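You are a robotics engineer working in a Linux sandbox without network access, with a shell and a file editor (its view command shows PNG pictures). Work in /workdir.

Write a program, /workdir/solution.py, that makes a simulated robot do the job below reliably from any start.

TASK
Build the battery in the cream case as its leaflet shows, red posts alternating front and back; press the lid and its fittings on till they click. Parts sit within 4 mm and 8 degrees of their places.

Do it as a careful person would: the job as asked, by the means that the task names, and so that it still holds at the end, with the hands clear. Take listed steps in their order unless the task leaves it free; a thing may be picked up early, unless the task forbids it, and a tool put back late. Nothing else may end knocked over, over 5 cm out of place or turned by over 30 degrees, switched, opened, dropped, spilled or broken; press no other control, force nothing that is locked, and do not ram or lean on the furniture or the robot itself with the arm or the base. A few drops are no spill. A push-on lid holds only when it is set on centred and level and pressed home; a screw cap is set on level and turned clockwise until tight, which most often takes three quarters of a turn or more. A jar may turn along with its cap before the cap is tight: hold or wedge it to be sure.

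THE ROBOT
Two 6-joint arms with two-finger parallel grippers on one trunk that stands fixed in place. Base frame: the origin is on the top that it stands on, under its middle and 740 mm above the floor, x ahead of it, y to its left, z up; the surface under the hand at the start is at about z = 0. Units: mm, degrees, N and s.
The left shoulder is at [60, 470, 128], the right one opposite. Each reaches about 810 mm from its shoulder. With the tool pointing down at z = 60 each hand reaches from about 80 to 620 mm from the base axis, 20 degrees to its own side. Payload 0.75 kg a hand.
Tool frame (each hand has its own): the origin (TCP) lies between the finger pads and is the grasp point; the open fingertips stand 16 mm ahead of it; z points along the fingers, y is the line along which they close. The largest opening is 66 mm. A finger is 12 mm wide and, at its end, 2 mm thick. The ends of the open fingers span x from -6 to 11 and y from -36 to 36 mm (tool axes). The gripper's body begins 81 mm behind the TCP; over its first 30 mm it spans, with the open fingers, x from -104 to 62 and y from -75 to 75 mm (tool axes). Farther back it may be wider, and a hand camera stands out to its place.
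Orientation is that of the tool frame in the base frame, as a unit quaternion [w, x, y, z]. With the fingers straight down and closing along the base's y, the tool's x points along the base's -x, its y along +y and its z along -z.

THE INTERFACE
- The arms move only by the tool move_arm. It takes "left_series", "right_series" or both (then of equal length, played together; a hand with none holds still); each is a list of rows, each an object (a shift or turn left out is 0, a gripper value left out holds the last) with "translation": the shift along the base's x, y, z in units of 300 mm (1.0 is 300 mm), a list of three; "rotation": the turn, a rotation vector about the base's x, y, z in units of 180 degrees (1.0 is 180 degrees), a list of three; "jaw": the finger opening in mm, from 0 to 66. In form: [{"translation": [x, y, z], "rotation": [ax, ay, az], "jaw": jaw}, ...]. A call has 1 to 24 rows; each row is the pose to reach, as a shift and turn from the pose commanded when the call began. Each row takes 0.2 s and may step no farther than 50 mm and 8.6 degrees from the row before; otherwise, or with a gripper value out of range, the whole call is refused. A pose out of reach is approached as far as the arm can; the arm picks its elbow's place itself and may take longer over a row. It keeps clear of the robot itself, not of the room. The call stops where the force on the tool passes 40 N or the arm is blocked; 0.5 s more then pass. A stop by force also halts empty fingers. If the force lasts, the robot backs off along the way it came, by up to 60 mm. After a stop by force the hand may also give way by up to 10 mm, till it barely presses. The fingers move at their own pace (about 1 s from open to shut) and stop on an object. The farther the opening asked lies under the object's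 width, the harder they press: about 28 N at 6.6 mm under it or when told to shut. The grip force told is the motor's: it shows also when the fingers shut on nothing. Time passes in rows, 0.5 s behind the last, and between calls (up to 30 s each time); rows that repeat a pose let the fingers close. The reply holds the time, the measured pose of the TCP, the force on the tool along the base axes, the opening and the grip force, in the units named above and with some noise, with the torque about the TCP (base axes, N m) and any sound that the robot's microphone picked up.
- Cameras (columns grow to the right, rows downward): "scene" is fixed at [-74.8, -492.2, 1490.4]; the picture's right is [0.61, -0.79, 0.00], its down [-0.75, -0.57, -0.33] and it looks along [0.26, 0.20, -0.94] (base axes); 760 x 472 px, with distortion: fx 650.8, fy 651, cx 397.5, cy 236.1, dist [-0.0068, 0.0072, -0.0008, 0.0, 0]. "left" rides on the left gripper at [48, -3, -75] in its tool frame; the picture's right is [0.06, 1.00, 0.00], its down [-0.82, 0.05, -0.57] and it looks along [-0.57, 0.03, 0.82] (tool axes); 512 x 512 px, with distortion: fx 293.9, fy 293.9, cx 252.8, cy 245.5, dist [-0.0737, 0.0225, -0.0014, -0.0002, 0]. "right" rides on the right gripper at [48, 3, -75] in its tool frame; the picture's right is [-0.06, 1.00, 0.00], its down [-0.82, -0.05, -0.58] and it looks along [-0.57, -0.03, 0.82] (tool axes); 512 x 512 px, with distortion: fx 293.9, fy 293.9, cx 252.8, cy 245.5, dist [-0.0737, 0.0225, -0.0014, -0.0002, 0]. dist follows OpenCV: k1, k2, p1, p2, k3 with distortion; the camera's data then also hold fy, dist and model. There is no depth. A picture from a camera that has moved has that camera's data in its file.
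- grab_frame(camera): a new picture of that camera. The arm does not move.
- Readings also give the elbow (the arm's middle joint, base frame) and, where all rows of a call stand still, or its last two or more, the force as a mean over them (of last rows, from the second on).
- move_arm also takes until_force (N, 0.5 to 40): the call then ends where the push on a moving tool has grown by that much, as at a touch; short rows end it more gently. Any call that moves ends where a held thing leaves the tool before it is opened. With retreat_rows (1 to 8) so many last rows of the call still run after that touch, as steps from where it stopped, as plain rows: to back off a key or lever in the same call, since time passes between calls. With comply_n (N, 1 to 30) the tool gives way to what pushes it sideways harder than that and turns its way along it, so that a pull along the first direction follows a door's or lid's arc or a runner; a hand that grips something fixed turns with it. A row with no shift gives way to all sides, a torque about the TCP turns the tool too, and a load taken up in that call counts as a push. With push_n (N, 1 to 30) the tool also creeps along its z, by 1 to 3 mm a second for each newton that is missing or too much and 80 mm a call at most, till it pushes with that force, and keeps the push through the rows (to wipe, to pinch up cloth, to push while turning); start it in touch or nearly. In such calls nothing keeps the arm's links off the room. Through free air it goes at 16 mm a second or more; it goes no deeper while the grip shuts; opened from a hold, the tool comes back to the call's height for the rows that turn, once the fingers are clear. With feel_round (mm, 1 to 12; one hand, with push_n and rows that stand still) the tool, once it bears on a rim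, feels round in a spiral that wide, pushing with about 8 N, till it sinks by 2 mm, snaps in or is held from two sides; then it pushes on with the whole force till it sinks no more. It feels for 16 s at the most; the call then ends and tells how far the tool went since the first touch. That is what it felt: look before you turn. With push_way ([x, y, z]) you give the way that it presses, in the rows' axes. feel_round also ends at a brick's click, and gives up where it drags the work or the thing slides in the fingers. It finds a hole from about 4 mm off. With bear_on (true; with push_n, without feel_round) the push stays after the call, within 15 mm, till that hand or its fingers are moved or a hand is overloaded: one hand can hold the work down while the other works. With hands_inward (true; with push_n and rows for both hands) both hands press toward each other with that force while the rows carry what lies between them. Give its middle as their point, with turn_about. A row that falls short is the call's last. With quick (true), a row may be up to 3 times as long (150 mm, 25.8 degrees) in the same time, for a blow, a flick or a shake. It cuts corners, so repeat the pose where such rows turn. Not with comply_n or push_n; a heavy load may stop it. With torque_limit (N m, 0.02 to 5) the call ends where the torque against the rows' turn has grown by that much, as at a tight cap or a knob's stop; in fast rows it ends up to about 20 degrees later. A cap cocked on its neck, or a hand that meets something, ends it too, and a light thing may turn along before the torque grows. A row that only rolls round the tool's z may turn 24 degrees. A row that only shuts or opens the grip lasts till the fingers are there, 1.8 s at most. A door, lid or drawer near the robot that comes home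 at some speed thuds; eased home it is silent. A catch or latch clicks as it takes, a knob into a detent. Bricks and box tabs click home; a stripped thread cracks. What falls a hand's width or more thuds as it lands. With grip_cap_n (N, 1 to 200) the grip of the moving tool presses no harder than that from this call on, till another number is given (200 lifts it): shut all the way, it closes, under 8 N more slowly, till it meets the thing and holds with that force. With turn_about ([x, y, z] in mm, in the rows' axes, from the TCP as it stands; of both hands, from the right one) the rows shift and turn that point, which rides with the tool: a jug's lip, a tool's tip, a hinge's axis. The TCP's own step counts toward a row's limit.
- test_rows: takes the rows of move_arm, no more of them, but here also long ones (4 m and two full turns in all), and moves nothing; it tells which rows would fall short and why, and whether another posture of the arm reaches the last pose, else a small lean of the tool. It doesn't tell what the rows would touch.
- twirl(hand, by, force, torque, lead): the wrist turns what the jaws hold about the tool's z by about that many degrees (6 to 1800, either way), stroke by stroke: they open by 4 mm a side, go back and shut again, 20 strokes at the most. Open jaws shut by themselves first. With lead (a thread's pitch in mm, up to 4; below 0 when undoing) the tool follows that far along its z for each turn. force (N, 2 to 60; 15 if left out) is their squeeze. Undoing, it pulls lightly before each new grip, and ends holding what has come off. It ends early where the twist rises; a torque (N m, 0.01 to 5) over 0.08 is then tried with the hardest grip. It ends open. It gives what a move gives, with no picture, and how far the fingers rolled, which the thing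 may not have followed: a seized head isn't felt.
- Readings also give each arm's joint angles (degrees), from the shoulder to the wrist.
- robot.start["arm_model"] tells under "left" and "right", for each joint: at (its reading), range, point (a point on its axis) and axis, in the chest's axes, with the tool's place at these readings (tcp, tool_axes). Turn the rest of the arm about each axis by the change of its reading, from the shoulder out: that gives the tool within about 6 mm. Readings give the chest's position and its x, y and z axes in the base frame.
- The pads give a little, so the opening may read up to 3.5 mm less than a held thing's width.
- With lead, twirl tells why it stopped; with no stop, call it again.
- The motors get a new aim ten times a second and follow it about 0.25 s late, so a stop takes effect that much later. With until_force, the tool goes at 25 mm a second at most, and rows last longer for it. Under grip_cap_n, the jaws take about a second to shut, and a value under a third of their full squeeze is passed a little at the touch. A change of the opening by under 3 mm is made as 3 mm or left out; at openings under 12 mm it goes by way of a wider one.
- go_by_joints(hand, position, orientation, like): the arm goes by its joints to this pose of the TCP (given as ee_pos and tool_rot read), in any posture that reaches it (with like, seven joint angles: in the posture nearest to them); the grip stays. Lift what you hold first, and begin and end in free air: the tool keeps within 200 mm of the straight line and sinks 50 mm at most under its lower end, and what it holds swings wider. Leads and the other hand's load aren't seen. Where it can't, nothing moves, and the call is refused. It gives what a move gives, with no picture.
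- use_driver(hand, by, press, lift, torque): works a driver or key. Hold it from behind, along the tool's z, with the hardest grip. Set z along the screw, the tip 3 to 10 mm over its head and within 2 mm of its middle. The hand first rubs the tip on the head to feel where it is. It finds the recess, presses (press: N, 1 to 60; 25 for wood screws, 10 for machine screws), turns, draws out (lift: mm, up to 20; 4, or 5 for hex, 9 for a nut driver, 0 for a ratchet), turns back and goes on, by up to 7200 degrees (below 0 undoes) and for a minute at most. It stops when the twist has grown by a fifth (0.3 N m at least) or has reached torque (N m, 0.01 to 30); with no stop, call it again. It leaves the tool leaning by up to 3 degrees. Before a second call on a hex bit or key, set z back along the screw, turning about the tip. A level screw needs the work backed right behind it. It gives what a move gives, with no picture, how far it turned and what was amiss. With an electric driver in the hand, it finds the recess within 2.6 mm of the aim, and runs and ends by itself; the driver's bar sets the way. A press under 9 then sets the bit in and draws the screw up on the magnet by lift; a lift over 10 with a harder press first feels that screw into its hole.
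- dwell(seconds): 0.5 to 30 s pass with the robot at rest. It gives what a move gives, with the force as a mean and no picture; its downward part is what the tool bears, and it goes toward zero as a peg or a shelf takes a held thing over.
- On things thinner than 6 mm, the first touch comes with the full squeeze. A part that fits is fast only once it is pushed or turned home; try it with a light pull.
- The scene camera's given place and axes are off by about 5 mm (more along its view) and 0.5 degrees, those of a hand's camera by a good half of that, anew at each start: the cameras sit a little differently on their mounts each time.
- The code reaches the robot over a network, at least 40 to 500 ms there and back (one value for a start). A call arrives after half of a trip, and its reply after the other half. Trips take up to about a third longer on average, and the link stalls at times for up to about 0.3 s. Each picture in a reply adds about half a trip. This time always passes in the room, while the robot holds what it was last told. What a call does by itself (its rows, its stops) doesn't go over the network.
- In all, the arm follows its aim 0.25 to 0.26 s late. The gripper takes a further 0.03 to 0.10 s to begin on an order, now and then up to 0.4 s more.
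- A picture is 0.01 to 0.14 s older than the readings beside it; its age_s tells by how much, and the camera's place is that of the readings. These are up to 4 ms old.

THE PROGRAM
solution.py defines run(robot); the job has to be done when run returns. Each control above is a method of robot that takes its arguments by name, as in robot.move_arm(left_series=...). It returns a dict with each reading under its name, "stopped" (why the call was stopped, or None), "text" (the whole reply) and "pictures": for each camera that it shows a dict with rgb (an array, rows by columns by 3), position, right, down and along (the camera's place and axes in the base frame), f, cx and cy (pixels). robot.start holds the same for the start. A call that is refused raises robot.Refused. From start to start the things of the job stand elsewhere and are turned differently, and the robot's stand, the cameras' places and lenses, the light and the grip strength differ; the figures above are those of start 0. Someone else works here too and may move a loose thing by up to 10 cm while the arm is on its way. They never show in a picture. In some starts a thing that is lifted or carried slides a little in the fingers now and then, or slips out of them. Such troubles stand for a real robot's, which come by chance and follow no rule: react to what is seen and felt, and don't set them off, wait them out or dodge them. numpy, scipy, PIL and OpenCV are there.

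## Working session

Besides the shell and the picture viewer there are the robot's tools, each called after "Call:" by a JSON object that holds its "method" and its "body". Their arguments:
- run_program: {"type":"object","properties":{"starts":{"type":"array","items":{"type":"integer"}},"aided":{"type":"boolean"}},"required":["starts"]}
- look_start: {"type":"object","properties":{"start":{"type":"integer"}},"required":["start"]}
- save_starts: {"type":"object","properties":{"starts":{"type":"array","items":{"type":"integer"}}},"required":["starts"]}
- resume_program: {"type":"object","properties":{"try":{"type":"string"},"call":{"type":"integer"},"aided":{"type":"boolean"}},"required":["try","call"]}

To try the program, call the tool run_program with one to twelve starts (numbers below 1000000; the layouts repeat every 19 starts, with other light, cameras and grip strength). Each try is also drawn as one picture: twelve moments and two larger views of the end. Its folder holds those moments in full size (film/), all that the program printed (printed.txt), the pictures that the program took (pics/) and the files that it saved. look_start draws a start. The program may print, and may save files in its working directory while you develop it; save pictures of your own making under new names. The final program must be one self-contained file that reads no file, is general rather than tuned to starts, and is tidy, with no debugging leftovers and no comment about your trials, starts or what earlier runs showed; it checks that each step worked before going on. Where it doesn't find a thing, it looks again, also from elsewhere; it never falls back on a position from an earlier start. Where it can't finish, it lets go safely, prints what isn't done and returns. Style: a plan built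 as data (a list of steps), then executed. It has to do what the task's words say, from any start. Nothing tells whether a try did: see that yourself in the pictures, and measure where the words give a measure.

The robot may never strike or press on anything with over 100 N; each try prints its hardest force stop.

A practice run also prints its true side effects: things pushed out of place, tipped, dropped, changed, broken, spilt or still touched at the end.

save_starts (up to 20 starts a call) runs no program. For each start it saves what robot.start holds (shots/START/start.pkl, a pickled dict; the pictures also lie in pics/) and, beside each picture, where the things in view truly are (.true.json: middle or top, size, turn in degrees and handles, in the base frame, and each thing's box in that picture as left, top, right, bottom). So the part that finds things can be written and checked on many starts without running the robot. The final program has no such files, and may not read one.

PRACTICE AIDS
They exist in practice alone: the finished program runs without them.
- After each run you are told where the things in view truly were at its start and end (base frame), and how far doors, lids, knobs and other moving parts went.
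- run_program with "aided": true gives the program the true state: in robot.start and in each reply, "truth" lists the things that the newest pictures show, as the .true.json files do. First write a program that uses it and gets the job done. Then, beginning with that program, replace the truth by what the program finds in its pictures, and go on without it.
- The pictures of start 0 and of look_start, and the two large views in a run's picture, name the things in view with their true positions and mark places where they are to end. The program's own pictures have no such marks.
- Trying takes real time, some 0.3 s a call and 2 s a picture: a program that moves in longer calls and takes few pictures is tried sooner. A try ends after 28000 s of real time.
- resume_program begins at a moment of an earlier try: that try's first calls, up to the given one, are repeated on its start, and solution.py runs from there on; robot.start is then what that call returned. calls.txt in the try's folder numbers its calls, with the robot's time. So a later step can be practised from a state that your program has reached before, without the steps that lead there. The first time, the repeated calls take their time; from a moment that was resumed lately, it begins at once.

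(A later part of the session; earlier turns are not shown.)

```bash
cd /workdir/dev; cat parts/p9_job.py
```

```text
# ---------------------------------------------------------------- the job

HOVER = 5.5


class Step:
    """One part to fit: its seat on the case or lid, how far it slides in, its play there, and how far above that
    it is lined up. One that clicks rests a little above its seat before, and has spots on its top to press."""

    def __init__(self, name, kind, on, seat, depth, play, rests=0., press_at=(), hover=HOVER):
        self.name, self.kind, self.on, self.seat = name, kind, on, seat
        self.depth, self.play, self.rests, self.press_at, self.hover = depth, play, rests, press_at, hover


PLAN = (
    [Step('pack in cell %d' % (i + 1), 'pack', 'case', place(CELL_X[i], 0, 5, 180 * (i % 2)), 87, 1.1) for i in (0, 2, 4, 1, 3, 5)]
    + [Step('link from cell %d to %d' % (i + 1, i + 2), 'link', 'case', place(CELL_X[i] + 14, POST_Y * (-1) ** i, 93), 16, 1.6)
       for i in (0, 2, 4, 1, 3)]
    + [Step('pillar on cell %d' % (i + 1), 'pillar', 'case', place(CELL_X[i], -POST_Y, 93), 16, 1.6) for i in (0, 5)]
    + [Step('lid', 'lid', 'case', place(0, 0, 88), 4, 1.1, 1.3, [(x, 5, 39) for x in (0, -56, 56)], hover=32),
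       Step('charge eye', 'eye', 'lid', place(14, -26, 29), 8, 1., 5.7, [(0, 0, 20)])]
    + [Step('vent strip at the %s end' % end, 'strip', 'lid', place(x, 9, 31), 8, 1., 1.5, [(x, 0, 20) for x in (0, -26, 26)])
       for end, x in (('+', -42), ('-', 42))]
    + [Step(kind, kind, 'lid', place(x, -POST_Y, 27), 20, 1.2, 3, [(0, 0, 23)]) for kind, x in (('red cap', -70), ('black cap', 70))]
)


class NoPlan(Trouble):
    """There is no way to go on with things as they are known."""


class Fitter(Scout):
    """Carries out the steps of the plan."""

    def __init__(self, bench):
        super().__init__(bench)
        self.clicked = []

    def see_base(self, base, view):
        """Finds the case or the lid anew in a picture that shows only a part of it. True where it was found.
        One that has moved far counts as not found, since it might be taken one cell off."""
        others = self.bench.neighbours(base.T, [view], base)
        fit = refine([view], base.shape, base.T, spread((1.2, 1.2, .5), (.15, .15, .4)), others)
        if fit.count > 25 and fit.score < .62:
            wider = locate([view], base.shape, base.T, spread((5, 5, .5), (.15, .15, 2.5)), others, good=.65)
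            fit = wider if wider.score > fit.score + .05 else fit
        note('  base %.2f %d' % (fit.score, fit.count), tw(inv(base.T) @ fit.T))
        moved, turned = apart(base.T, fit.T)
        if fit.count > 25 and fit.score > .45 and moved + 1.5 * turned < 5:
            self.bench.put(self.bench.case, fit.T @ inv(base.seat) if base.on else fit.T)
            return fit.count > (30 if fit.score > .7 else 60)
        return False

    def fetch(self, step):
        """Takes a part for this step into the right hand, if need be after moving it or its neighbour to a better spot."""
        for _ in range(6):
            self.bench.ground()
            parts = sorted((part for part in self.bench.loose(step.kind) if not part.lost),
                           key=lambda part: len(part.tried) + np.linalg.norm(part.middle - SHOULDER['right']) / 500)
            parts = [part for part in parts if part.middle[2] > 75] or parts
            if not parts:
                raise NoPlan('no %s is to be found' % step.kind)
            for part in parts:
                plan = self.plan_for_seat(part, step)
                if plan:
                    note('  direct', tw(part.T), round(plan.cost, 1), round(tilt_of(plan.hold)))
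                    return self.pick(part, plan)
            planners = self.plan_relay, self.plan_turning, self.plan_tow, self.plan_push, self.plan_clearing
            remedy = next(filter(None, (planner(part, step) for planner in planners for part in parts)), None)
            if remedy is None:
                break
            remedy()
        for part in parts:
            self.bench.lose(part)
        raise NoPlan('no %s can be gripped where it lies' % step.kind)

    def bring(self, arm, step, again):
        """Carries the held part over its seat. Where it hides all of what it goes on, or did not go in before,
        looks at both from beside the case."""
        base, part = self.bench.base(step), self.held
        seatings = self.seatings(arm, part, self.in_hand, arm.width, step)
        if not seatings:
            raise Trouble('the %s cannot be seated as it is held' % part.kind)
        seat = part.seat = seatings[0][1]

        def above(aside=0):
            T = shifted(base.T @ place(y=aside) @ seat @ inv(self.in_hand), z=step.depth + 25)
            return self.raised(arm, T, self.travel_height(part.kind, self.in_hand))
        beside = [aside for aside in (115, -115) if np.isfinite(self.stance(arm, above(aside), arm.width, self.bench.obstacles(part)))]
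        for aside in beside + [0] if again or step.kind == 'lid' else [0] + beside:
            self.travel(arm, above(aside))
            view = arm.look(2)
            self.see_held(arm, view, *(1.5, 2, 0) * bool(aside and again))
            if self.see_base(base, view):
                if aside:
                    self.travel(arm, above())
                return seat
        self.bench.lose(self.bench.case)
        raise Trouble('the case is not where it was')

    def height(self, arm, step, seat):
        """How far the held part is above its seat."""
        return (inv(self.bench.base(step).T @ seat) @ arm.tool @ self.in_hand)[2, 3]

    def line_up(self, arm, step, seat, gap):
        """Brings the held part to that gap above the mouth of its seat, by what the camera shows of both."""
        base, kind = self.bench.base(step), KINDS[step.kind]
        for attempt in range(8):
            view = arm.look(2)
            f1 = self.see_held(arm, view)
            self.see_base(base, view)
            mouth = base.T @ shifted(seat, z=step.depth)
            note('  see %.2f' % f1.score, tw(inv(mouth) @ self.held.T))
            if arm.reply['right_wrist_force'][2] > 25:
                raise Trouble('something is in the way of the %s' % step.kind)
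            if arm.correct(mouth @ inv(self.in_hand), self.in_hand[:3, 3], gap, step.play * (.55 + .06 * attempt),
                           5 if kind.round else .8 * abs(kind.points[:, :2]).max(), gap == step.hover):
                return

    def enter(self, arm, step, seat):
        """Lines the held part up above its seat and lets it in. False where it lands on a rim."""
        if not arm.line(shifted(self.bench.base(step).T @ seat @ inv(self.in_hand), z=step.depth + step.hover + 1.5), 15):
            raise Trouble('something is in the way of the %s' % step.kind)
        for gap in sorted({step.hover, HOVER}, reverse=True):
            self.line_up(arm, step, seat, gap)
        for mm in (6.5 + min(self.height(arm, step, seat) - step.depth, 9), 4):
            arm.sink(self.in_hand[:3, 3], mm)
            self.check_held()
            note('  sunk %.1f' % (step.depth - self.height(arm, step, seat)), arm.reply['right_wrist_force'])
            if step.depth - self.height(arm, step, seat) > min(3.5, step.depth / 6):
                return True
        return False

    def lower(self, arm, step, seat):
        """Lets the part down into its seat. True where it got there, or as near as it does before it clicks."""
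        base = self.bench.base(step)
        for slack in (2.2, 5.5):
            arm.line(shifted(base.T @ seat @ inv(self.in_hand), z=-2), 12, free=False)
            f1 = self.see_held(arm, arm.look(2), 1.5, 1.5)
            note('  lowered %.2f' % f1.score, tw(inv(base.T @ seat) @ self.held.T), arm.reply['right_wrist_force'], arm.reply['stopped'])
            if self.height(arm, step, seat) < step.rests + slack:
                return True
        return False

    def insert(self, arm, step):
        """Brings the held part into its seat and presses it if it is to click; where it sticks, tries a little aside."""
        clicks = arm.clicks
        for attempt, aside in enumerate(((0, 0), (0, 0), (1, 0), (-1, 0), (0, 1), (0, -1))):
            seat = self.bring(arm, step, attempt > 0)
            if self.enter(arm, step, shifted(seat, *np.multiply(aside, step.play))) and self.lower(arm, step, seat):
                if step.press_at and arm.clicks <= clicks:
                    arm.press(self.in_hand[:3, 3])
                if not step.press_at or self.height(arm, step, seat) < step.rests + 1.2:
                    return
            if step.press_at and arm.clicks > clicks:
                return
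            self.rise(arm, step.depth + step.hover + 15)
        raise Trouble('the %s does not go in' % step.kind)

    def press_with_fingertips(self, arm, part, step):
        """Presses a fitting home from above with the shut fingers."""
        obstacles, clicks = self.bench.obstacles(part), arm.clicks
        for spot in step.press_at:
            point = apply(part.T, spot)
            tools = [pose(R, point - R @ TIPS) for R in (pointing(yaw_of(part.T) + yaw, lean) for yaw in range(0, 360, 90) for lean in (0, 12, -12))]
            costs = [self.stance(arm, T, 0, obstacles) + (tilt_of(T) - 180) ** 2 / 400 + .1 * abs(arm.model.joints(T)[5] - arm.q[5]) for T in tools]
            if arm.clicks <= clicks and np.isfinite(min(costs)):
                T = tools[np.argmin(costs)]
                self.travel(arm, self.raised(arm, T, self.travel_height()), 0)
                arm.line(shifted(T, z=step.rests + 6), 15)
                arm.settle(shifted(T, z=step.rests + 6), TIPS)
                arm.line(shifted(T, z=step.rests - 1), 6, free=False)
                arm.press(TIPS)
                self.rise(arm)

    def inspect(self, arm, part, widely=False, again=False):
        """Looks, from here and if need be from elsewhere, where the case has got to, and how the part sits on it.
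        A pack is judged by its red post."""
        bench, kind, views, found = self.bench, KINDS[part.kind], [], False
        tools = [self.viewpoint(arm, apply(part.T, 2 * kind.middle), 215, pointing(yaw, lean)) for yaw in range(-180, 180, 30) for lean in (-15, 0, 15)]
        tools = sorted((T for T in tools if T is not None), key=lambda T: abs(arm.model.joints(T) - arm.q).max())
        for view in self.looks(arm, tools[:1] + tools[5::6][:2]):
            views.append(view)
            found |= self.see_base(bench.lid if bench.lid.on else bench.case, view)
            doubt = spread((1.2, 1.2, 1.5), (.7, .7, .01 if kind.round else 1.5))
            fit = locate(views, part.shape, part.T, doubt * (1 + 3 * widely), bench.neighbours(part.T, views, part), searches=2 * widely)
            if part.kind == 'pack':
                fit.score = red_share(view, self.mats[arm.hand], part.T)
            note('  inspect %.2f %d' % (fit.score, fit.count), tw(inv(part.T) @ fit.T))
            if found and fit.score > .42:
                break
        if not views:
            raise Trouble('the %s cannot be looked at' % part.kind)
        if found or again:
            return fit
        bench.lose(bench.case)
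        self.find_lost(())
        return self.inspect(arm, part, widely, True)

    def fit(self, step):
        """Fits one part, and checks it by eye and, if it is to click, by ear."""
        bench, arm, base = self.bench, self.bench.right, self.bench.base(step)
        self.fetch(step)
        part, clicks, doubt = self.held, arm.clicks, None
        part.seat = None
        try:
            self.insert(arm, step)
            self.release(arm, min(arm.width + 9, 62))
        except Slipped as error:
            if part.seat is None or np.hypot(*(part.T - base.T @ part.seat)[:2, 3]) > 25:
                raise
            doubt = error
            self.rise(arm)
        part.on = base
        bench.put(base, base.T)
        try:
            seen = self.inspect(arm, part).score > (.36 if doubt else .26)
            if step.press_at and arm.clicks <= clicks and (seen or not doubt):
                self.press_with_fingertips(arm, part, step)
                fit = self.inspect(arm, part, arm.clicks <= clicks)
                seen, part.T = fit.score > .4, fit.T if arm.clicks <= clicks else part.T
        except (Trouble, arm.robot.Refused):
            seen = not doubt
        if not (arm.clicks > clicks if step.press_at else seen):
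            part.on, part.lost = None, not seen
            raise doubt or Trouble('the %s does not sit home' % step.kind)
        self.clicked += [(part, step)] * bool(step.press_at)

    def secure(self):
        """Where a catch was heard to let go again, presses each fitting once more. True where all are home."""
        arm = self.bench.right
        for part, step in self.clicked:
            if arm.clicks + self.bench.left.clicks < len(self.clicked):
                self.press_with_fingertips(arm, part, step)
        return arm.clicks + self.bench.left.clicks >= len(self.clicked)

    def recover(self, step, afresh):
        """Frees the hands and finds what has gone astray; afresh, it looks over the whole bench."""
        if self.held:
            self.put_back()
        for arm in (self.bench.right, self.bench.left):
            self.rise(arm)
        if afresh:
            self.look_round()
        self.find_lost([step.kind])

    def carry_out(self, step):
        troubles = []
        while len(troubles) < 10 and sum(isinstance(trouble, NoPlan) for trouble in troubles) < 3:
            try:
                if troubles:
                    self.recover(step, isinstance(troubles[-1], NoPlan))
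                return self.fit(step)
            except (Trouble, self.bench.right.robot.Refused) as error:
                troubles.append(error)
                note('TROUBLE', step.name, error)
        raise Trouble(troubles[-1])

    def clear_hands(self):
        for action in [self.put_back] * bool(self.held) + [lambda: self.park(self.bench.right), lambda: self.park(self.bench.left)]:
            try:
                action()
            except (Trouble, self.bench.right.robot.Refused) as error:
                print('While clearing the hands:', error)


def run(robot):
    fitter, steps = Fitter(Bench(robot, [step.kind for step in PLAN])), list(PLAN)
    try:
        fitter.prepare()
        fitter.find_lost()
        while steps:
            fitter.carry_out(steps[0])
            steps.pop(0)
        print('The battery is built.' if fitter.secure() else 'Not done: a fitting has come loose again.')
    except (Trouble, robot.Refused) as error:
        print('Stopped: %s. Not done: %s.' % (error, ', '.join(step.name for step in steps) or 'pressing a loose fitting home'))
    fitter.clear_hands()
```

```bash
cd /workdir/dev; cat parts/p6_bench.py
```

```text
# ---------------------------------------------------------------- what lies on the bench

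class Part:
    """A thing of the job: its pose, unless it is lost, and what it is fitted to."""

    def __init__(self, kind):
        self.kind, self.T, self.lost = kind, None, True
        self.on, self.seat = None, None
        self.tried = []

    @property
    def shape(self):
        return KINDS[self.kind].shape

    @property
    def solid(self):
        return self.shape, self.T, KINDS[self.kind].span

    @property
    def on_face(self):
        return self.kind == 'pack' and abs(self.T[2, 0]) > .37

    @property
    def middle(self):
        return apply(self.T, KINDS[self.kind].middle)


class Bench:
    """The two arms and all that is known to stand on the bench."""

    def __init__(self, robot, kinds):
        self.left, self.right = Arm(robot, 'left'), Arm(robot, 'right')
        self.parts = [Part(kind) for kind in ['case'] + kinds]
        self.case, self.lid = self.parts[0], self.parts[1 + kinds.index('lid')]
        self.tape, self.spots, self.strays = np.inf, np.zeros((0, 3)), []
        self.enclose(place(y=self.right.wall), [(-900, 900, 520)])

    def other(self, arm):
        return self.left if arm is self.right else self.right

    def loose(self, kind=None):
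        return [part for part in self.parts if part.on is None and kind in (None, part.kind)]

    def missing(self, kind=None):
        return [part for part in self.loose(kind) if part.lost]

    def base(self, step):
        return self.lid if step.on == 'lid' else self.case

    def known(self, but=None):
        return [part for part in self.parts if not part.lost and part is not but]

    def enclose(self, wall, boards):
        """Notes what is fixed: the table, the robot's mast and feet, the wall, and the leaflets, which lean back."""
        table, side, leaflets, lean = Shape(), Shape(), Shape(), np.radians(24)
        table.box(-900, 900, -900, 900, -100, 0)
        table.cylinder(0, 0, 55, 0, 600)
        for x, y, _ in SHOULDER.values():
            table.cylinder(x, y, 100, 0, 20)
            table.cylinder(x, y, 70, 0, 170)
        side.box(-900, 900, -300, 0, 0, 900)
        for y0, y1, x in boards:
            leaflets.box(x * np.cos(lean), x + 200, y0, y1, 0, x * np.sin(lean) + 330)
        self.fixtures = [(table, np.eye(4), 2e3), (side, wall, 2e3), (leaflets, pose(ry(lean)), 2e3)]
        self.right.wall = apply(wall, [(-100, 0, 0), (60, 0, 0)])[:, 1].max()

    def measure(self, chart):
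        """Takes from a chart of the whole bench where the mat ends, the tape that bounds this workplace, and bare spots."""
        seen = chart.count(COLOURS, 0) + .01
        mat = cv2.morphologyEx(np.uint8(chart.count(('mat',), 0) / seen > .2), cv2.MORPH_OPEN, np.ones((4, 4)))
        x, y = chart.floor[0, :, 0], chart.floor[:, 0, 1]
        ends = y[mat.argmax(0)]
        near, far = (np.median(ends[abs(x - at) < 80]) for at in (260, 440))
        slope = np.clip((far - near) / 180, -.08, .08)
        feet = np.maximum(x[-1 - mat[:, ::-1].argmax(1)], 500)
        feet = cv2.morphologyEx(cv2.medianBlur(np.float32(feet), 5), cv2.MORPH_CLOSE, np.ones((91, 1)))
        feet = feet.ravel()[:len(y) // 10 * 10].reshape(-1, 10).min(1) // 6 * 6
        cuts = np.r_[0, np.nonzero(np.diff(feet))[0] + 1, len(feet)]
        self.enclose(place(260, near, 0, np.degrees(slope)), [(y[10 * i], y[10 * j - 1] + 2, feet[i]) for i, j in zip(cuts, cuts[1:])])
        stripe = (chart.count(('yellow',), 0) / seen > .5).mean(1) * (y > 100)
        self.tape = y[stripe.argmax()] if stripe.max() > .15 else np.inf
        for part in self.known():
            if abs(part.T[2, 3]) < 3:
                mat |= chart.covered([part.solid], 24 if part in (self.case, self.lid) else 12)
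        clear = np.minimum(cv2.distanceTransform(mat, cv2.DIST_L2, 3) * chart.CELL, x + 20)
        self.spots = np.dstack([chart.floor[..., :2], clear])[::8, ::8].reshape(-1, 3)

    def note_strays(self, chart):
        """Takes from a chart the small things of the next workplace that stand near a fallen pack."""
        fallen = [part.solid for part in self.known() if part.on_face]
        own = np.any([chart.covered([part.solid for part in self.known()], 2, height) for height in (10, 22, 34, 46)], 0)
        free = chart.covered(fallen, 110) & ~own & (chart.floor[..., 1] > self.tape + 12)
        self.strays = chart.strays(free) if free.any() else []

    def is_bare(self, points):
        """Whether there is only mat, or a known part, under all of these points."""
        return (np.linalg.norm(points[:, None, :2] - self.spots[:, :2], axis=2) < self.spots[:, 2]).any(1).all()

    def is_by_case(self, point, within):
        return self.case.shape.distance(apply(inv(self.case.T), [(*point[:2], 50)]))[0] < within

    def ceiling(self, but=None):
        """The height above which all is free. A pack that was lost near the case may stand on its rim."""
        tops = [apply(part.T, KINDS[part.kind].points)[:, 2].max() for part in self.known(but)]
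        tops += [195 for part in self.missing('pack') if part.T is not None and self.is_by_case(part.middle, 60)]
        return max(tops + [145]) + 20

    def obstacles(self, but=None):
        return self.fixtures + [part.solid for part in self.known(but)] + self.strays

    def is_taken(self, kind, T):
        """Whether a part at T would lie within another."""
        core = apply(T, KINDS[kind].middle + .6 * (KINDS[kind].points - KINDS[kind].middle))
        return any((other.shape.distance(apply(inv(other.T), core)) < 0).mean() > .15 for other in self.known())

    def neighbours(self, T, views, but=None):
        """The parts that may hide a thing at T in these views."""
        eyes = np.array([view.T[:3, 3] for view in views])
        rays = (eyes[:, None] + np.linspace(.4, 1, 8)[:, None] * (T[:3, 3] - eyes)[:, None]).reshape(-1, 3)
        return [(other.shape, other.T) for other in self.known(but) if np.linalg.norm((rays - other.T[:3, 3])[:, :2], axis=1).min() < 110]

    def put(self, part, T):
        """Notes a part's pose, and that of all that is fitted to it."""
        part.T, part.lost = twist(untwist(T)), False
        for other in self.parts:
            if other.on is part:
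                self.put(other, part.T @ other.seat)

    def claim(self, kind, T):
        """Gives a lost part of this kind that pose. False where none is lost or the place is taken."""
        if not self.missing(kind) or self.is_taken(kind, T):
            return False
        self.put(self.missing(kind)[0], T)
        return True

    def ground(self):
        """Takes no part to lie lower than the table."""
        for part in self.known(self.case):
            part.T = shifted(part.T, z=-min(apply(part.T, KINDS[part.kind].points)[:, 2].min() + .3, 0))

    def lose(self, part):
        part.lost = True
        for other in self.parts:
            if other.on is part:
                self.lose(other)

    def fit(self, part, T, views, mm, good=.5):
        """The part's best pose within about that many millimetres of T."""
        kind, fallen = KINDS[part.kind], tilt_of(T) > 20
        height, rock = (mm, .7 * mm) if part.kind == 'pack' else (.3, 2) if fallen and kind.round else (.6, .5)
        if apply(T, kind.middle)[2] > 75:
            height, rock = mm, (1 + kind.small) * mm
        world = carried(spread((mm, mm, height), (rock, rock, 1.5 * mm)), pose(T[:3, :3].T, kind.middle))
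        free = np.diag([1, 1, 1, 1, 1, not kind.round])
        others = self.neighbours(T, views, part)
        fit = locate(views, part.shape, T, free @ world @ free + spread(.01, .01), others, good + .15 * fallen,
                     widths=(6, 4, 3, 2, 1.5, 1, 1)[2 * (mm < 4):])
        if part.kind == 'pack' and tilt_of(fit.T) < 6:
            level = place(*apply(fit.T, (0, 0, 85)) - (0, 0, 85), yaw_of(fit.T))
            level = refine(views, part.shape, level, spread(2, (.3, .3, 2)), others)
            return level if level.score > fit.score - .05 else fit
        return fit

    def judge(self, part, T, views, mm):
        """The part's best pose near T or near one that looks much alike, and its likeness there. It is left lost."""
        fits, last = [], part.T
        for twin in [UPRIGHT] + [twin for twin in KINDS[part.kind].twins if tilt_of(T @ twin) < 120]:
            self.put(part, T @ twin)
            fits.append(self.fit(part, part.T, views, mm, .72 if part is self.case else .58))
        self.put(part, max(fits, key=lambda fit: fit.evidence).T)
        found, part.T = (part.T, self.likeness(part, part.T, views)), last
        self.lose(part)
        return found

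    def likeness(self, part, T, views):
        """The share of a part's edges that is found at T in pictures from afar, which need not quite agree."""
        fits = [refine([view], part.shape, T, spread(1.5, .01), self.neighbours(T, views, part), widths=(2, 1.5, 1)) for view in views]
        return sum(fit.score * fit.count for fit in fits) / max(sum(fit.count for fit in fits), 150)

    def confirm(self, part, views, mm):
        """Notes where exactly these pictures show a part; the last of them has to show it by itself.
        False where its place is out of their sight."""
        kind, fit = KINDS[part.kind], self.fit(part, part.T, views, mm)
        if fit.count < 15:
            return False
        if kind.small and (fit.score < .5 or len(part.tried) > 1):
            poses = [place(*apply(fit.T, kind.middle)[:2], 0, yaw) @ rest for rest in [UPRIGHT] + kind.falls
                     for yaw in range(0, 360, 360 if kind.round and abs(rest[2, 2]) > .9 else 30)]
            other = max((self.fit(part, T, views, 4, -1) for T in poses if T[:3, 2] @ fit.T[:3, 2] < .5), key=lambda other: other.evidence)
            note('  otherwise', part.kind, round(fit.score, 2), fit.count, round(other.score, 2), other.count, round(tilt_of(other.T)))
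            if other.score > .55 and other.evidence > fit.evidence + .12 * other.count:
                self.put(part, other.T)
                raise Trouble('the %s has fallen over' % part.kind)
        last = refine(views[-1:], part.shape, fit.T, spread(.7, .1), self.neighbours(fit.T, views, part), widths=(1.5, 1))
        note('confirm', part.kind, round(fit.score, 2), fit.count, round(last.score, 2), last.count, tw(inv(part.T) @ fit.T))
        if fit.score < (.38 if mm > 2 else .3) or (last.count > 30 and last.score < .28):
            self.lose(part)
            raise Trouble('the %s is not where it was' % part.kind)
        self.put(part, fit.T)
        return True
```

```bash
cd /workdir/dev; sed -n 1,270p parts/p7_hands.py
```

```text
# ---------------------------------------------------------------- picking and seating

HOME = {'left': pose(pointing(-20), (300, 400, 300)), 'right': pose(pointing(15), (330, -400, 270))}


class Slipped(Trouble):
    """The held part has left the fingers."""


class Plan:
    """A grip for a part: by which arm, the tool's pose in the part's frame, and what speaks against it.
    A fallen pack is taken by another hold at first, and turns between the pads from that."""

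    def __init__(self, arm, grip, hold, cost):
        self.arm, self.grip, self.hold, self.first, self.cost = arm, grip, hold, hold, cost

    @property
    def rights(self):
        return self.first is not self.hold

    def arcs(self, T):
        """The joint angles by which the pack that lies at T is tipped up on its foot, and those that swing it upright."""
        first, last = self.first @ pose(p=PADS), self.hold @ pose(p=PADS)
        tools = [tipped(T, np.interp(share, (0, 1), (tilt_of(T), 20)), -2 * share) @ between(first, last, share) @ pose(p=-PADS)
                 for share in np.linspace(0, 1, 15)[1:]]
        return [self.arm.model.joints(tool) for tool in tools], self.arm.straight(tools[-1], tipped(T) @ self.hold, 9)


class Hands:
    """Moves parts about without touching anything else."""

    def __init__(self, bench):
        self.bench = bench
        self.held = self.plan = self.origin = self.in_hand = None
        self.held_score = 0.

    def load_of(self, arm):
        return (self.held.kind, self.in_hand) if self.held and self.plan.arm is arm else ()

    def moving_points(self, width, kind=None, in_hand=None):
        points = hand_points(width)
        if kind is not None:
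            load = apply(in_hand, KINDS[kind].points)
            points = np.vstack([points, np.c_[load, np.full(len(load), 4)]])
        return points

    def least_room(self, arm, path, points, obstacles):
        return min(min(room(points, arm.model.tool(q), obstacles).min(), arm.elbow_room(q)) for q in path)

    def is_free(self, arm, path, points, obstacles):
        return self.least_room(arm, path, points, obstacles) > 0

    def travel_height(self, kind=None, in_hand=None):
        return self.bench.ceiling(self.held) + (16 if kind is None else max(np.linalg.norm(in_hand[:3, 3]) - 25 * (kind == 'pack'), 16))

    def raised(self, arm, T, height):
        """The pose lifted to a height and, where that is out of reach or near a wall, shifted into the arm's easy range."""
        up = shifted(T, z=max(height - T[2, 3], 0))
        outward = (up[:3, 3] - SHOULDER[arm.hand]) * (1, 1, 0)
        radius = np.linalg.norm(outward)
        for far in range(0, 210, 15):
            for turn in (180, 0, 50, -50, 130, -130, 90, -90)[:1 + 7 * bool(far)]:
                goal = shifted(up, *rz(np.radians(turn)) @ outward * far / radius)
                if np.hypot(*(goal[:3, 3] - SHOULDER[arm.hand])[:2]) > 205:
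                    q = arm.model.joints(goal)
                    if q[2] > np.radians(57) and arm.elbow_room(q) > 8 and room(OPEN_HAND, goal, self.bench.fixtures).min() > 6:
                        return goal
        return up

    def travel(self, arm, T, jaw=None):
        """Goes through free air to T: directly, by a higher way or by way of the arm's home."""
        other = self.bench.other(arm)
        if apart(other.tool, HOME[other.hand])[0] > 40:
            self.park(other)
        load = self.load_of(arm)
        points, obstacles = self.moving_points(max(arm.width, jaw or 0), *load), self.bench.obstacles(self.held)
        goal, home = arm.model.joints(T), arm.model.joints(HOME[arm.hand])
        high = [arm.model.joints(self.raised(arm, A, max(arm.tool[2, 3], T[2, 3]) + 50)) for A in (arm.tool, T)]
        middle = [np.r_[(arm.q[0] + goal[0]) / 2, home[1:5], q[5]] for q in (arm.q, goal)]
        by_home, best = [np.r_[home[:5], q[5]] for q in (arm.q, goal)], None
        for stops in ([], high, middle, [high[0], *middle, high[1]], by_home, [high[0], *by_home, high[1]]):
            stops = [arm.q, *stops, goal]
            path = [q for a, b in zip(stops, stops[1:]) for q in arm.split(a, b)]
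            least = self.least_room(arm, path, points, obstacles)
            if best is None or least > best[0]:
                best = least, path
            if least > min(5, self.least_room(arm, [arm.q, goal], points, obstacles) - 1):
                break
        arrived = best[0] > -4 and arm.follow(best[1], jaw)
        if load:
            self.check_held()
        if not arrived:
            note('  travel', best[0], arm.reply['text'][-300:])
            raise Trouble('no free way for the %s arm' % arm.hand)

    def rise(self, arm, straight=35):
        """Lifts the hand, and what it holds, straight up and then out of the way. An outstretched arm with a load
        turns its shoulder before its elbow, since their friction together would be taken for a push."""
        load = self.load_of(arm)
        height = self.travel_height(*load)
        clear = min(arm.tool[2, 3] + straight, height)
        for _ in range(5):
            if arm.tool[2, 3] < height - 15:
                gap = max(clear - arm.tool[2, 3], 0)
                up = shifted(arm.tool, z=gap) if load and from_trunk(shifted(arm.tool, z=gap)) > 24 else backed(arm.tool, gap)
                lift, away = arm.straight(arm.tool, up, 15), arm.straight(up, self.raised(arm, up, height))
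                if lift[-1][2] < np.radians(36 + 17 * arm.load):
                    away = [np.r_[away[-1][0], away[-1][1] - .01, lift[-1][2], away[-1][3:]], away[-1]]
                arm.follow(lift + away)
            if load:
                self.check_held()
        if arm.tool[2, 3] < height - 30:
            raise Trouble('the %s hand is stuck' % arm.hand)
        if arm.adrift:
            before = arm.tool #dev
            arm.anchor(forward(arm.hand, arm.aim))
            note('  anchor jump', tw(inv(before) @ arm.tool), arm.reply['time'])

    def park(self, arm):
        self.rise(arm)
        points = self.moving_points(arm.width)
        goal = arm.model.joints(HOME[arm.hand])
        path = arm.split(arm.q, goal)
        if not self.is_free(arm, path, points, self.bench.obstacles()):
            path = arm.split(arm.q, np.r_[goal[:5], arm.q[5]])
            path += arm.split(path[-1], goal)
        arm.follow(path)

    def stance(self, arm, T, width, obstacles):
        """What speaks against having the tool at T: a strained posture or little room."""
        cost = strain(arm, T)
        if np.isfinite(cost):
            points = hand_points(width)
            left = room(points, T, obstacles)
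            cost += np.inf if min(left.min(), from_trunk(T)) < 0 else (1 - left[points[:, 2] < -5].min() / 12).clip(0) ** 2 * 2
            cost += max(17 - from_trunk(T), 0) / 5
        return cost + strain(arm, shifted(T, z=35)) / 3 if np.isfinite(cost) else cost

    def way_in(self, arm, T, height, gap=35):
        up = backed(T, gap)
        top = self.raised(arm, up, height)
        return top, arm.straight(top, up, 25), arm.straight(up, T, 12)

    def grips(self, arm, part, grips, rest=UPRIGHT):
        """All grips that this arm could take of a part where it lies so as to set it down resting thus, the best first."""
        obstacles, plans = self.bench.obstacles(part), []
        for grip in grips:
            for hold, cost in (item for item in grip.holds if min(tilt_of(rest @ item[0]), tilt_of(part.T @ item[0])) > 125):
                cost += self.stance(arm, part.T @ hold, grip.opening + 2, obstacles)
                cost += sum(np.allclose(hold, tried) for tried in part.tried) / 2
                if np.isfinite(cost):
                    plans.append(Plan(arm, grip, hold, cost + .1 * abs(arm.model.joints(part.T @ hold)[5] - arm.q[5])))
        return sorted(plans, key=lambda plan: plan.cost)

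    def can_go(self, arm, T, width, kind, in_hand, obstacles, gap=35):
        """Whether the way down to T and back is free, with and without the part."""
        top, upper, lower = self.way_in(arm, T, self.travel_height(kind, in_hand), gap)
        return (np.isfinite(strain(arm, top))
                and self.is_free(arm, lower, hand_points(width), obstacles)
                and self.is_free(arm, [arm.model.joints(top)] + upper, self.moving_points(width, kind, in_hand), obstacles)
                and (from_trunk(T) > 28 or arm.allows(arm.split(arm.q, upper[0]) + upper + lower)))

    def seatings(self, arm, part, in_hand, width, step):
        """The turns in which a held part could go to its seat, the best first. With a pack, the fingertips dip into its cell."""
        base, dip, found = self.bench.base(step), 14 if part.kind == 'pack' else 1.2, []
        obstacles = [(shape, shifted(T, z=-dip * (shape is base.shape)), span) for shape, T, span in self.bench.obstacles(part)]
        for turn in KINDS[part.kind].turns:
            seat = step.seat @ place(yaw=turn)
            T = base.T @ seat @ inv(in_hand)
            cost = self.stance(arm, T, min(width + 7, 62), obstacles) + strain(arm, shifted(T, z=step.depth + 10)) / 3
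            if np.isfinite(cost):
                under_camera = apply(inv(base.T) @ T, (65, 0, 0))
                found.append((cost + max(abs(under_camera[0]) - 70, 0) / 25 + max(abs(under_camera[1]) - 40, 0) / 50, seat))
        return sorted(found, key=lambda item: item[0])

    def plan_for_seat(self, part, step):
        """The best grip by which the right arm can both lift the part and seat it."""
        arm, options = self.bench.right, []
        for plan in self.grips(arm, part, KINDS[part.kind].grips)[:12]:
            for cost, seat in self.seatings(arm, part, inv(plan.hold), plan.grip.width, step)[:1]:
                options.append((plan.cost + cost, plan, seat))
        for _, plan, seat in sorted(options, key=lambda item: item[0]):
            if self.can_go(arm, part.T @ plan.hold, plan.grip.opening, part.kind, inv(plan.hold), self.bench.obstacles(part)):
                return plan
        return None

    def see_held(self, arm, view, mm=.7, degrees=.8, margin=.06):
        """Finds the held part between the fingers anew; it may have slid or turned there. A new pose has to
        fit the picture better than the known one by the margin. A small part's turn is judged only where no
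        margin is needed, before a plain background; elsewhere a round part is taken to slide only up or down."""
        self.check_held()
        shape, guess, plumb = self.held.shape, arm.tool @ self.in_hand, KINDS[self.held.kind].round and margin
        pads = inv(self.in_hand) @ pose(ry(np.arctan2(-arm.tool[2, 0], -arm.tool[2, 2])), PADS)
        others, turns = self.bench.neighbours(guess, [view], self.held), arm.load or not margin
        known = refine([view], shape, guess, spread(.03, .03), others, widths=(1,))
        fit = refine([view], shape, guess, carried(spread((.15 if plumb else mm, mm, mm), degrees if turns else .2), pads), others)
        good = max(.5, self.held_score - .12)
        for pitch in (0, -14, 14, -28, 28) if self.held.kind == 'pack' else (0,):
            if fit.score < good:
                start = guess @ pads @ pose(ry(np.radians(pitch))) @ inv(pads)
                doubt = carried(spread((.15 if plumb else 4, 1, 5), (2, 7, 2) if turns else .2), pads)
                wider = locate([view], shape, start, doubt, others, good + .05)
                fit = wider if wider.score > fit.score + .08 else fit
        if fit.score > max(.3, known.score + margin):
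            note('  held %.2f -> %.2f' % (known.score, fit.score), tw(inv(arm.tool) @ fit.T @ inv(self.in_hand)))
            self.in_hand, self.held_score = inv(arm.tool) @ fit.T, fit.score
        self.held.T = arm.tool @ self.in_hand
        return fit

    def landings(self, arm, part, in_hand, width, rest):
        """Poses on bare mat, within the reach of this arm and the right one, in which the part could be set down."""
        kind, obstacles = KINDS[part.kind], self.bench.obstacles(part)
        radius = np.hypot(*apply(rest, kind.points)[:, :2].T).max()
        ring = np.array([(r * np.cos(a), r * np.sin(a), 8, 14) for r in np.linspace(0, radius, 5) for a in np.arange(0, 6.2, .3)])
        spots = self.bench.spots[(self.bench.spots[:, 2] > radius + 5) & (self.bench.spots[:, 1] < self.bench.tape), :2]
        awkward = np.max([abs(np.hypot(*(spots - SHOULDER[hand][:2]).T) - 350) for hand in (arm.hand, 'right')], 0)
        awkward += .15 * np.hypot(*(spots - part.T[:2, 3]).T)
        chosen, found, parts = [], [], [other.solid for other in self.bench.known(part) + [self.bench.case]]
        for spot in spots[np.argsort(awkward)]:
            if len(chosen) < 24 and all(np.hypot(*(spot - other)) > 30 for other in chosen) and room(ring, place(*spot), parts).min() > 0:
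                chosen.append(spot)
                poses = [place(*spot, 0, yaw) @ rest for yaw in range(0, 360, 30)]
                costs = [self.stance(arm, T @ inv(in_hand), width, obstacles) for T in poses]
                found += [(costs[i], poses[i]) for i in np.argsort(costs)[:1 if kind.round and rest is UPRIGHT else 12]]
        return sorted((item for item in found if np.isfinite(item[0])), key=lambda item: item[0])

    def rightings(self, arm, part):
        """The ways to take a fallen pack by its straps from above and tip it upright."""
        lies, obstacles, found = part.T, self.bench.obstacles(part), []
        part.T = upright = tipped(lies)
        plans, part.T = self.grips(arm, part, KINDS['pack'].grips), lies
        for plan in plans:
            turns = [(upright @ plan.hold)[:3, :3] @ ry(np.radians(lean)) for lean in range(-40, 41, 10)]
            tools = [pose(R, apply(lies, (0, 0, 85)) - R @ PADS) for R in turns]
            costs = [self.stance(arm, T, 68, obstacles) + (180 - tilt_of(T)) ** 2 / 400 + max(112 - tilt_of(inv(lies) @ T), 0) ** 2 / 50
                     if tilt_of(inv(lies) @ T) > 88 else np.inf for T in tools]
            T = tools[np.argmin(costs)]
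            plan.first, plan.cost = inv(lies) @ T, plan.cost + min(costs)
            if (np.isfinite(plan.cost) and self.can_go(arm, T, 66, None, None, obstacles)
                    and all(self.is_free(arm, arc[1:], hand_points(60), obstacles) for arc in plan.arcs(lies))):
                found.append(plan)
        return found

    def takings(self, part, rest=UPRIGHT):
        """All ways in which either arm could take a part, the best first."""
        kind = KINDS[part.kind]
        plans = [plan for arm in (self.bench.right, self.bench.left)
                 for plan in (self.rightings(arm, part) if part.on_face else self.grips(arm, part, kind.grips + kind.spare_grips, rest))]
        return sorted(plans, key=lambda plan: plan.cost)

    def plan_relay(self, part, step, away_from=None, rest=UPRIGHT):
        """A grip by either arm and a landing where the right arm can take the part, and for a step to its seat."""
        kind, origin, obstacles = KINDS[part.kind], part.T, self.bench.obstacles(part)
        grips, go_on = (kind.grips, self.plan_for_seat) if rest is UPRIGHT else (kind.spare_grips, self.plan_relay)
        for plan in self.takings(part, rest)[:30]:
            def free(T):
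                return self.can_go(plan.arm, T @ plan.hold, plan.grip.opening, part.kind, inv(plan.hold), obstacles)
            options = []
            if free(tipped(origin) if plan.rights else origin):
                for cost, part.T in self.landings(plan.arm, part, inv(plan.hold), plan.grip.opening + 2, rest)[:60]:
                    cost += 0 if away_from is None else 1e3 / np.linalg.norm(part.middle - away_from.middle)
                    options += [(cost + after.cost, part.T) for after in self.grips(self.bench.right, part, grips)[:1]]
            for _, part.T in sorted(options, key=lambda item: item[0])[:8]:
                if free(part.T) and (step is None or go_on(part, step)):
                    landing, part.T = part.T, origin
                    return functools.partial(self.relay, part, plan, landing)
            part.T = origin
        return None
```

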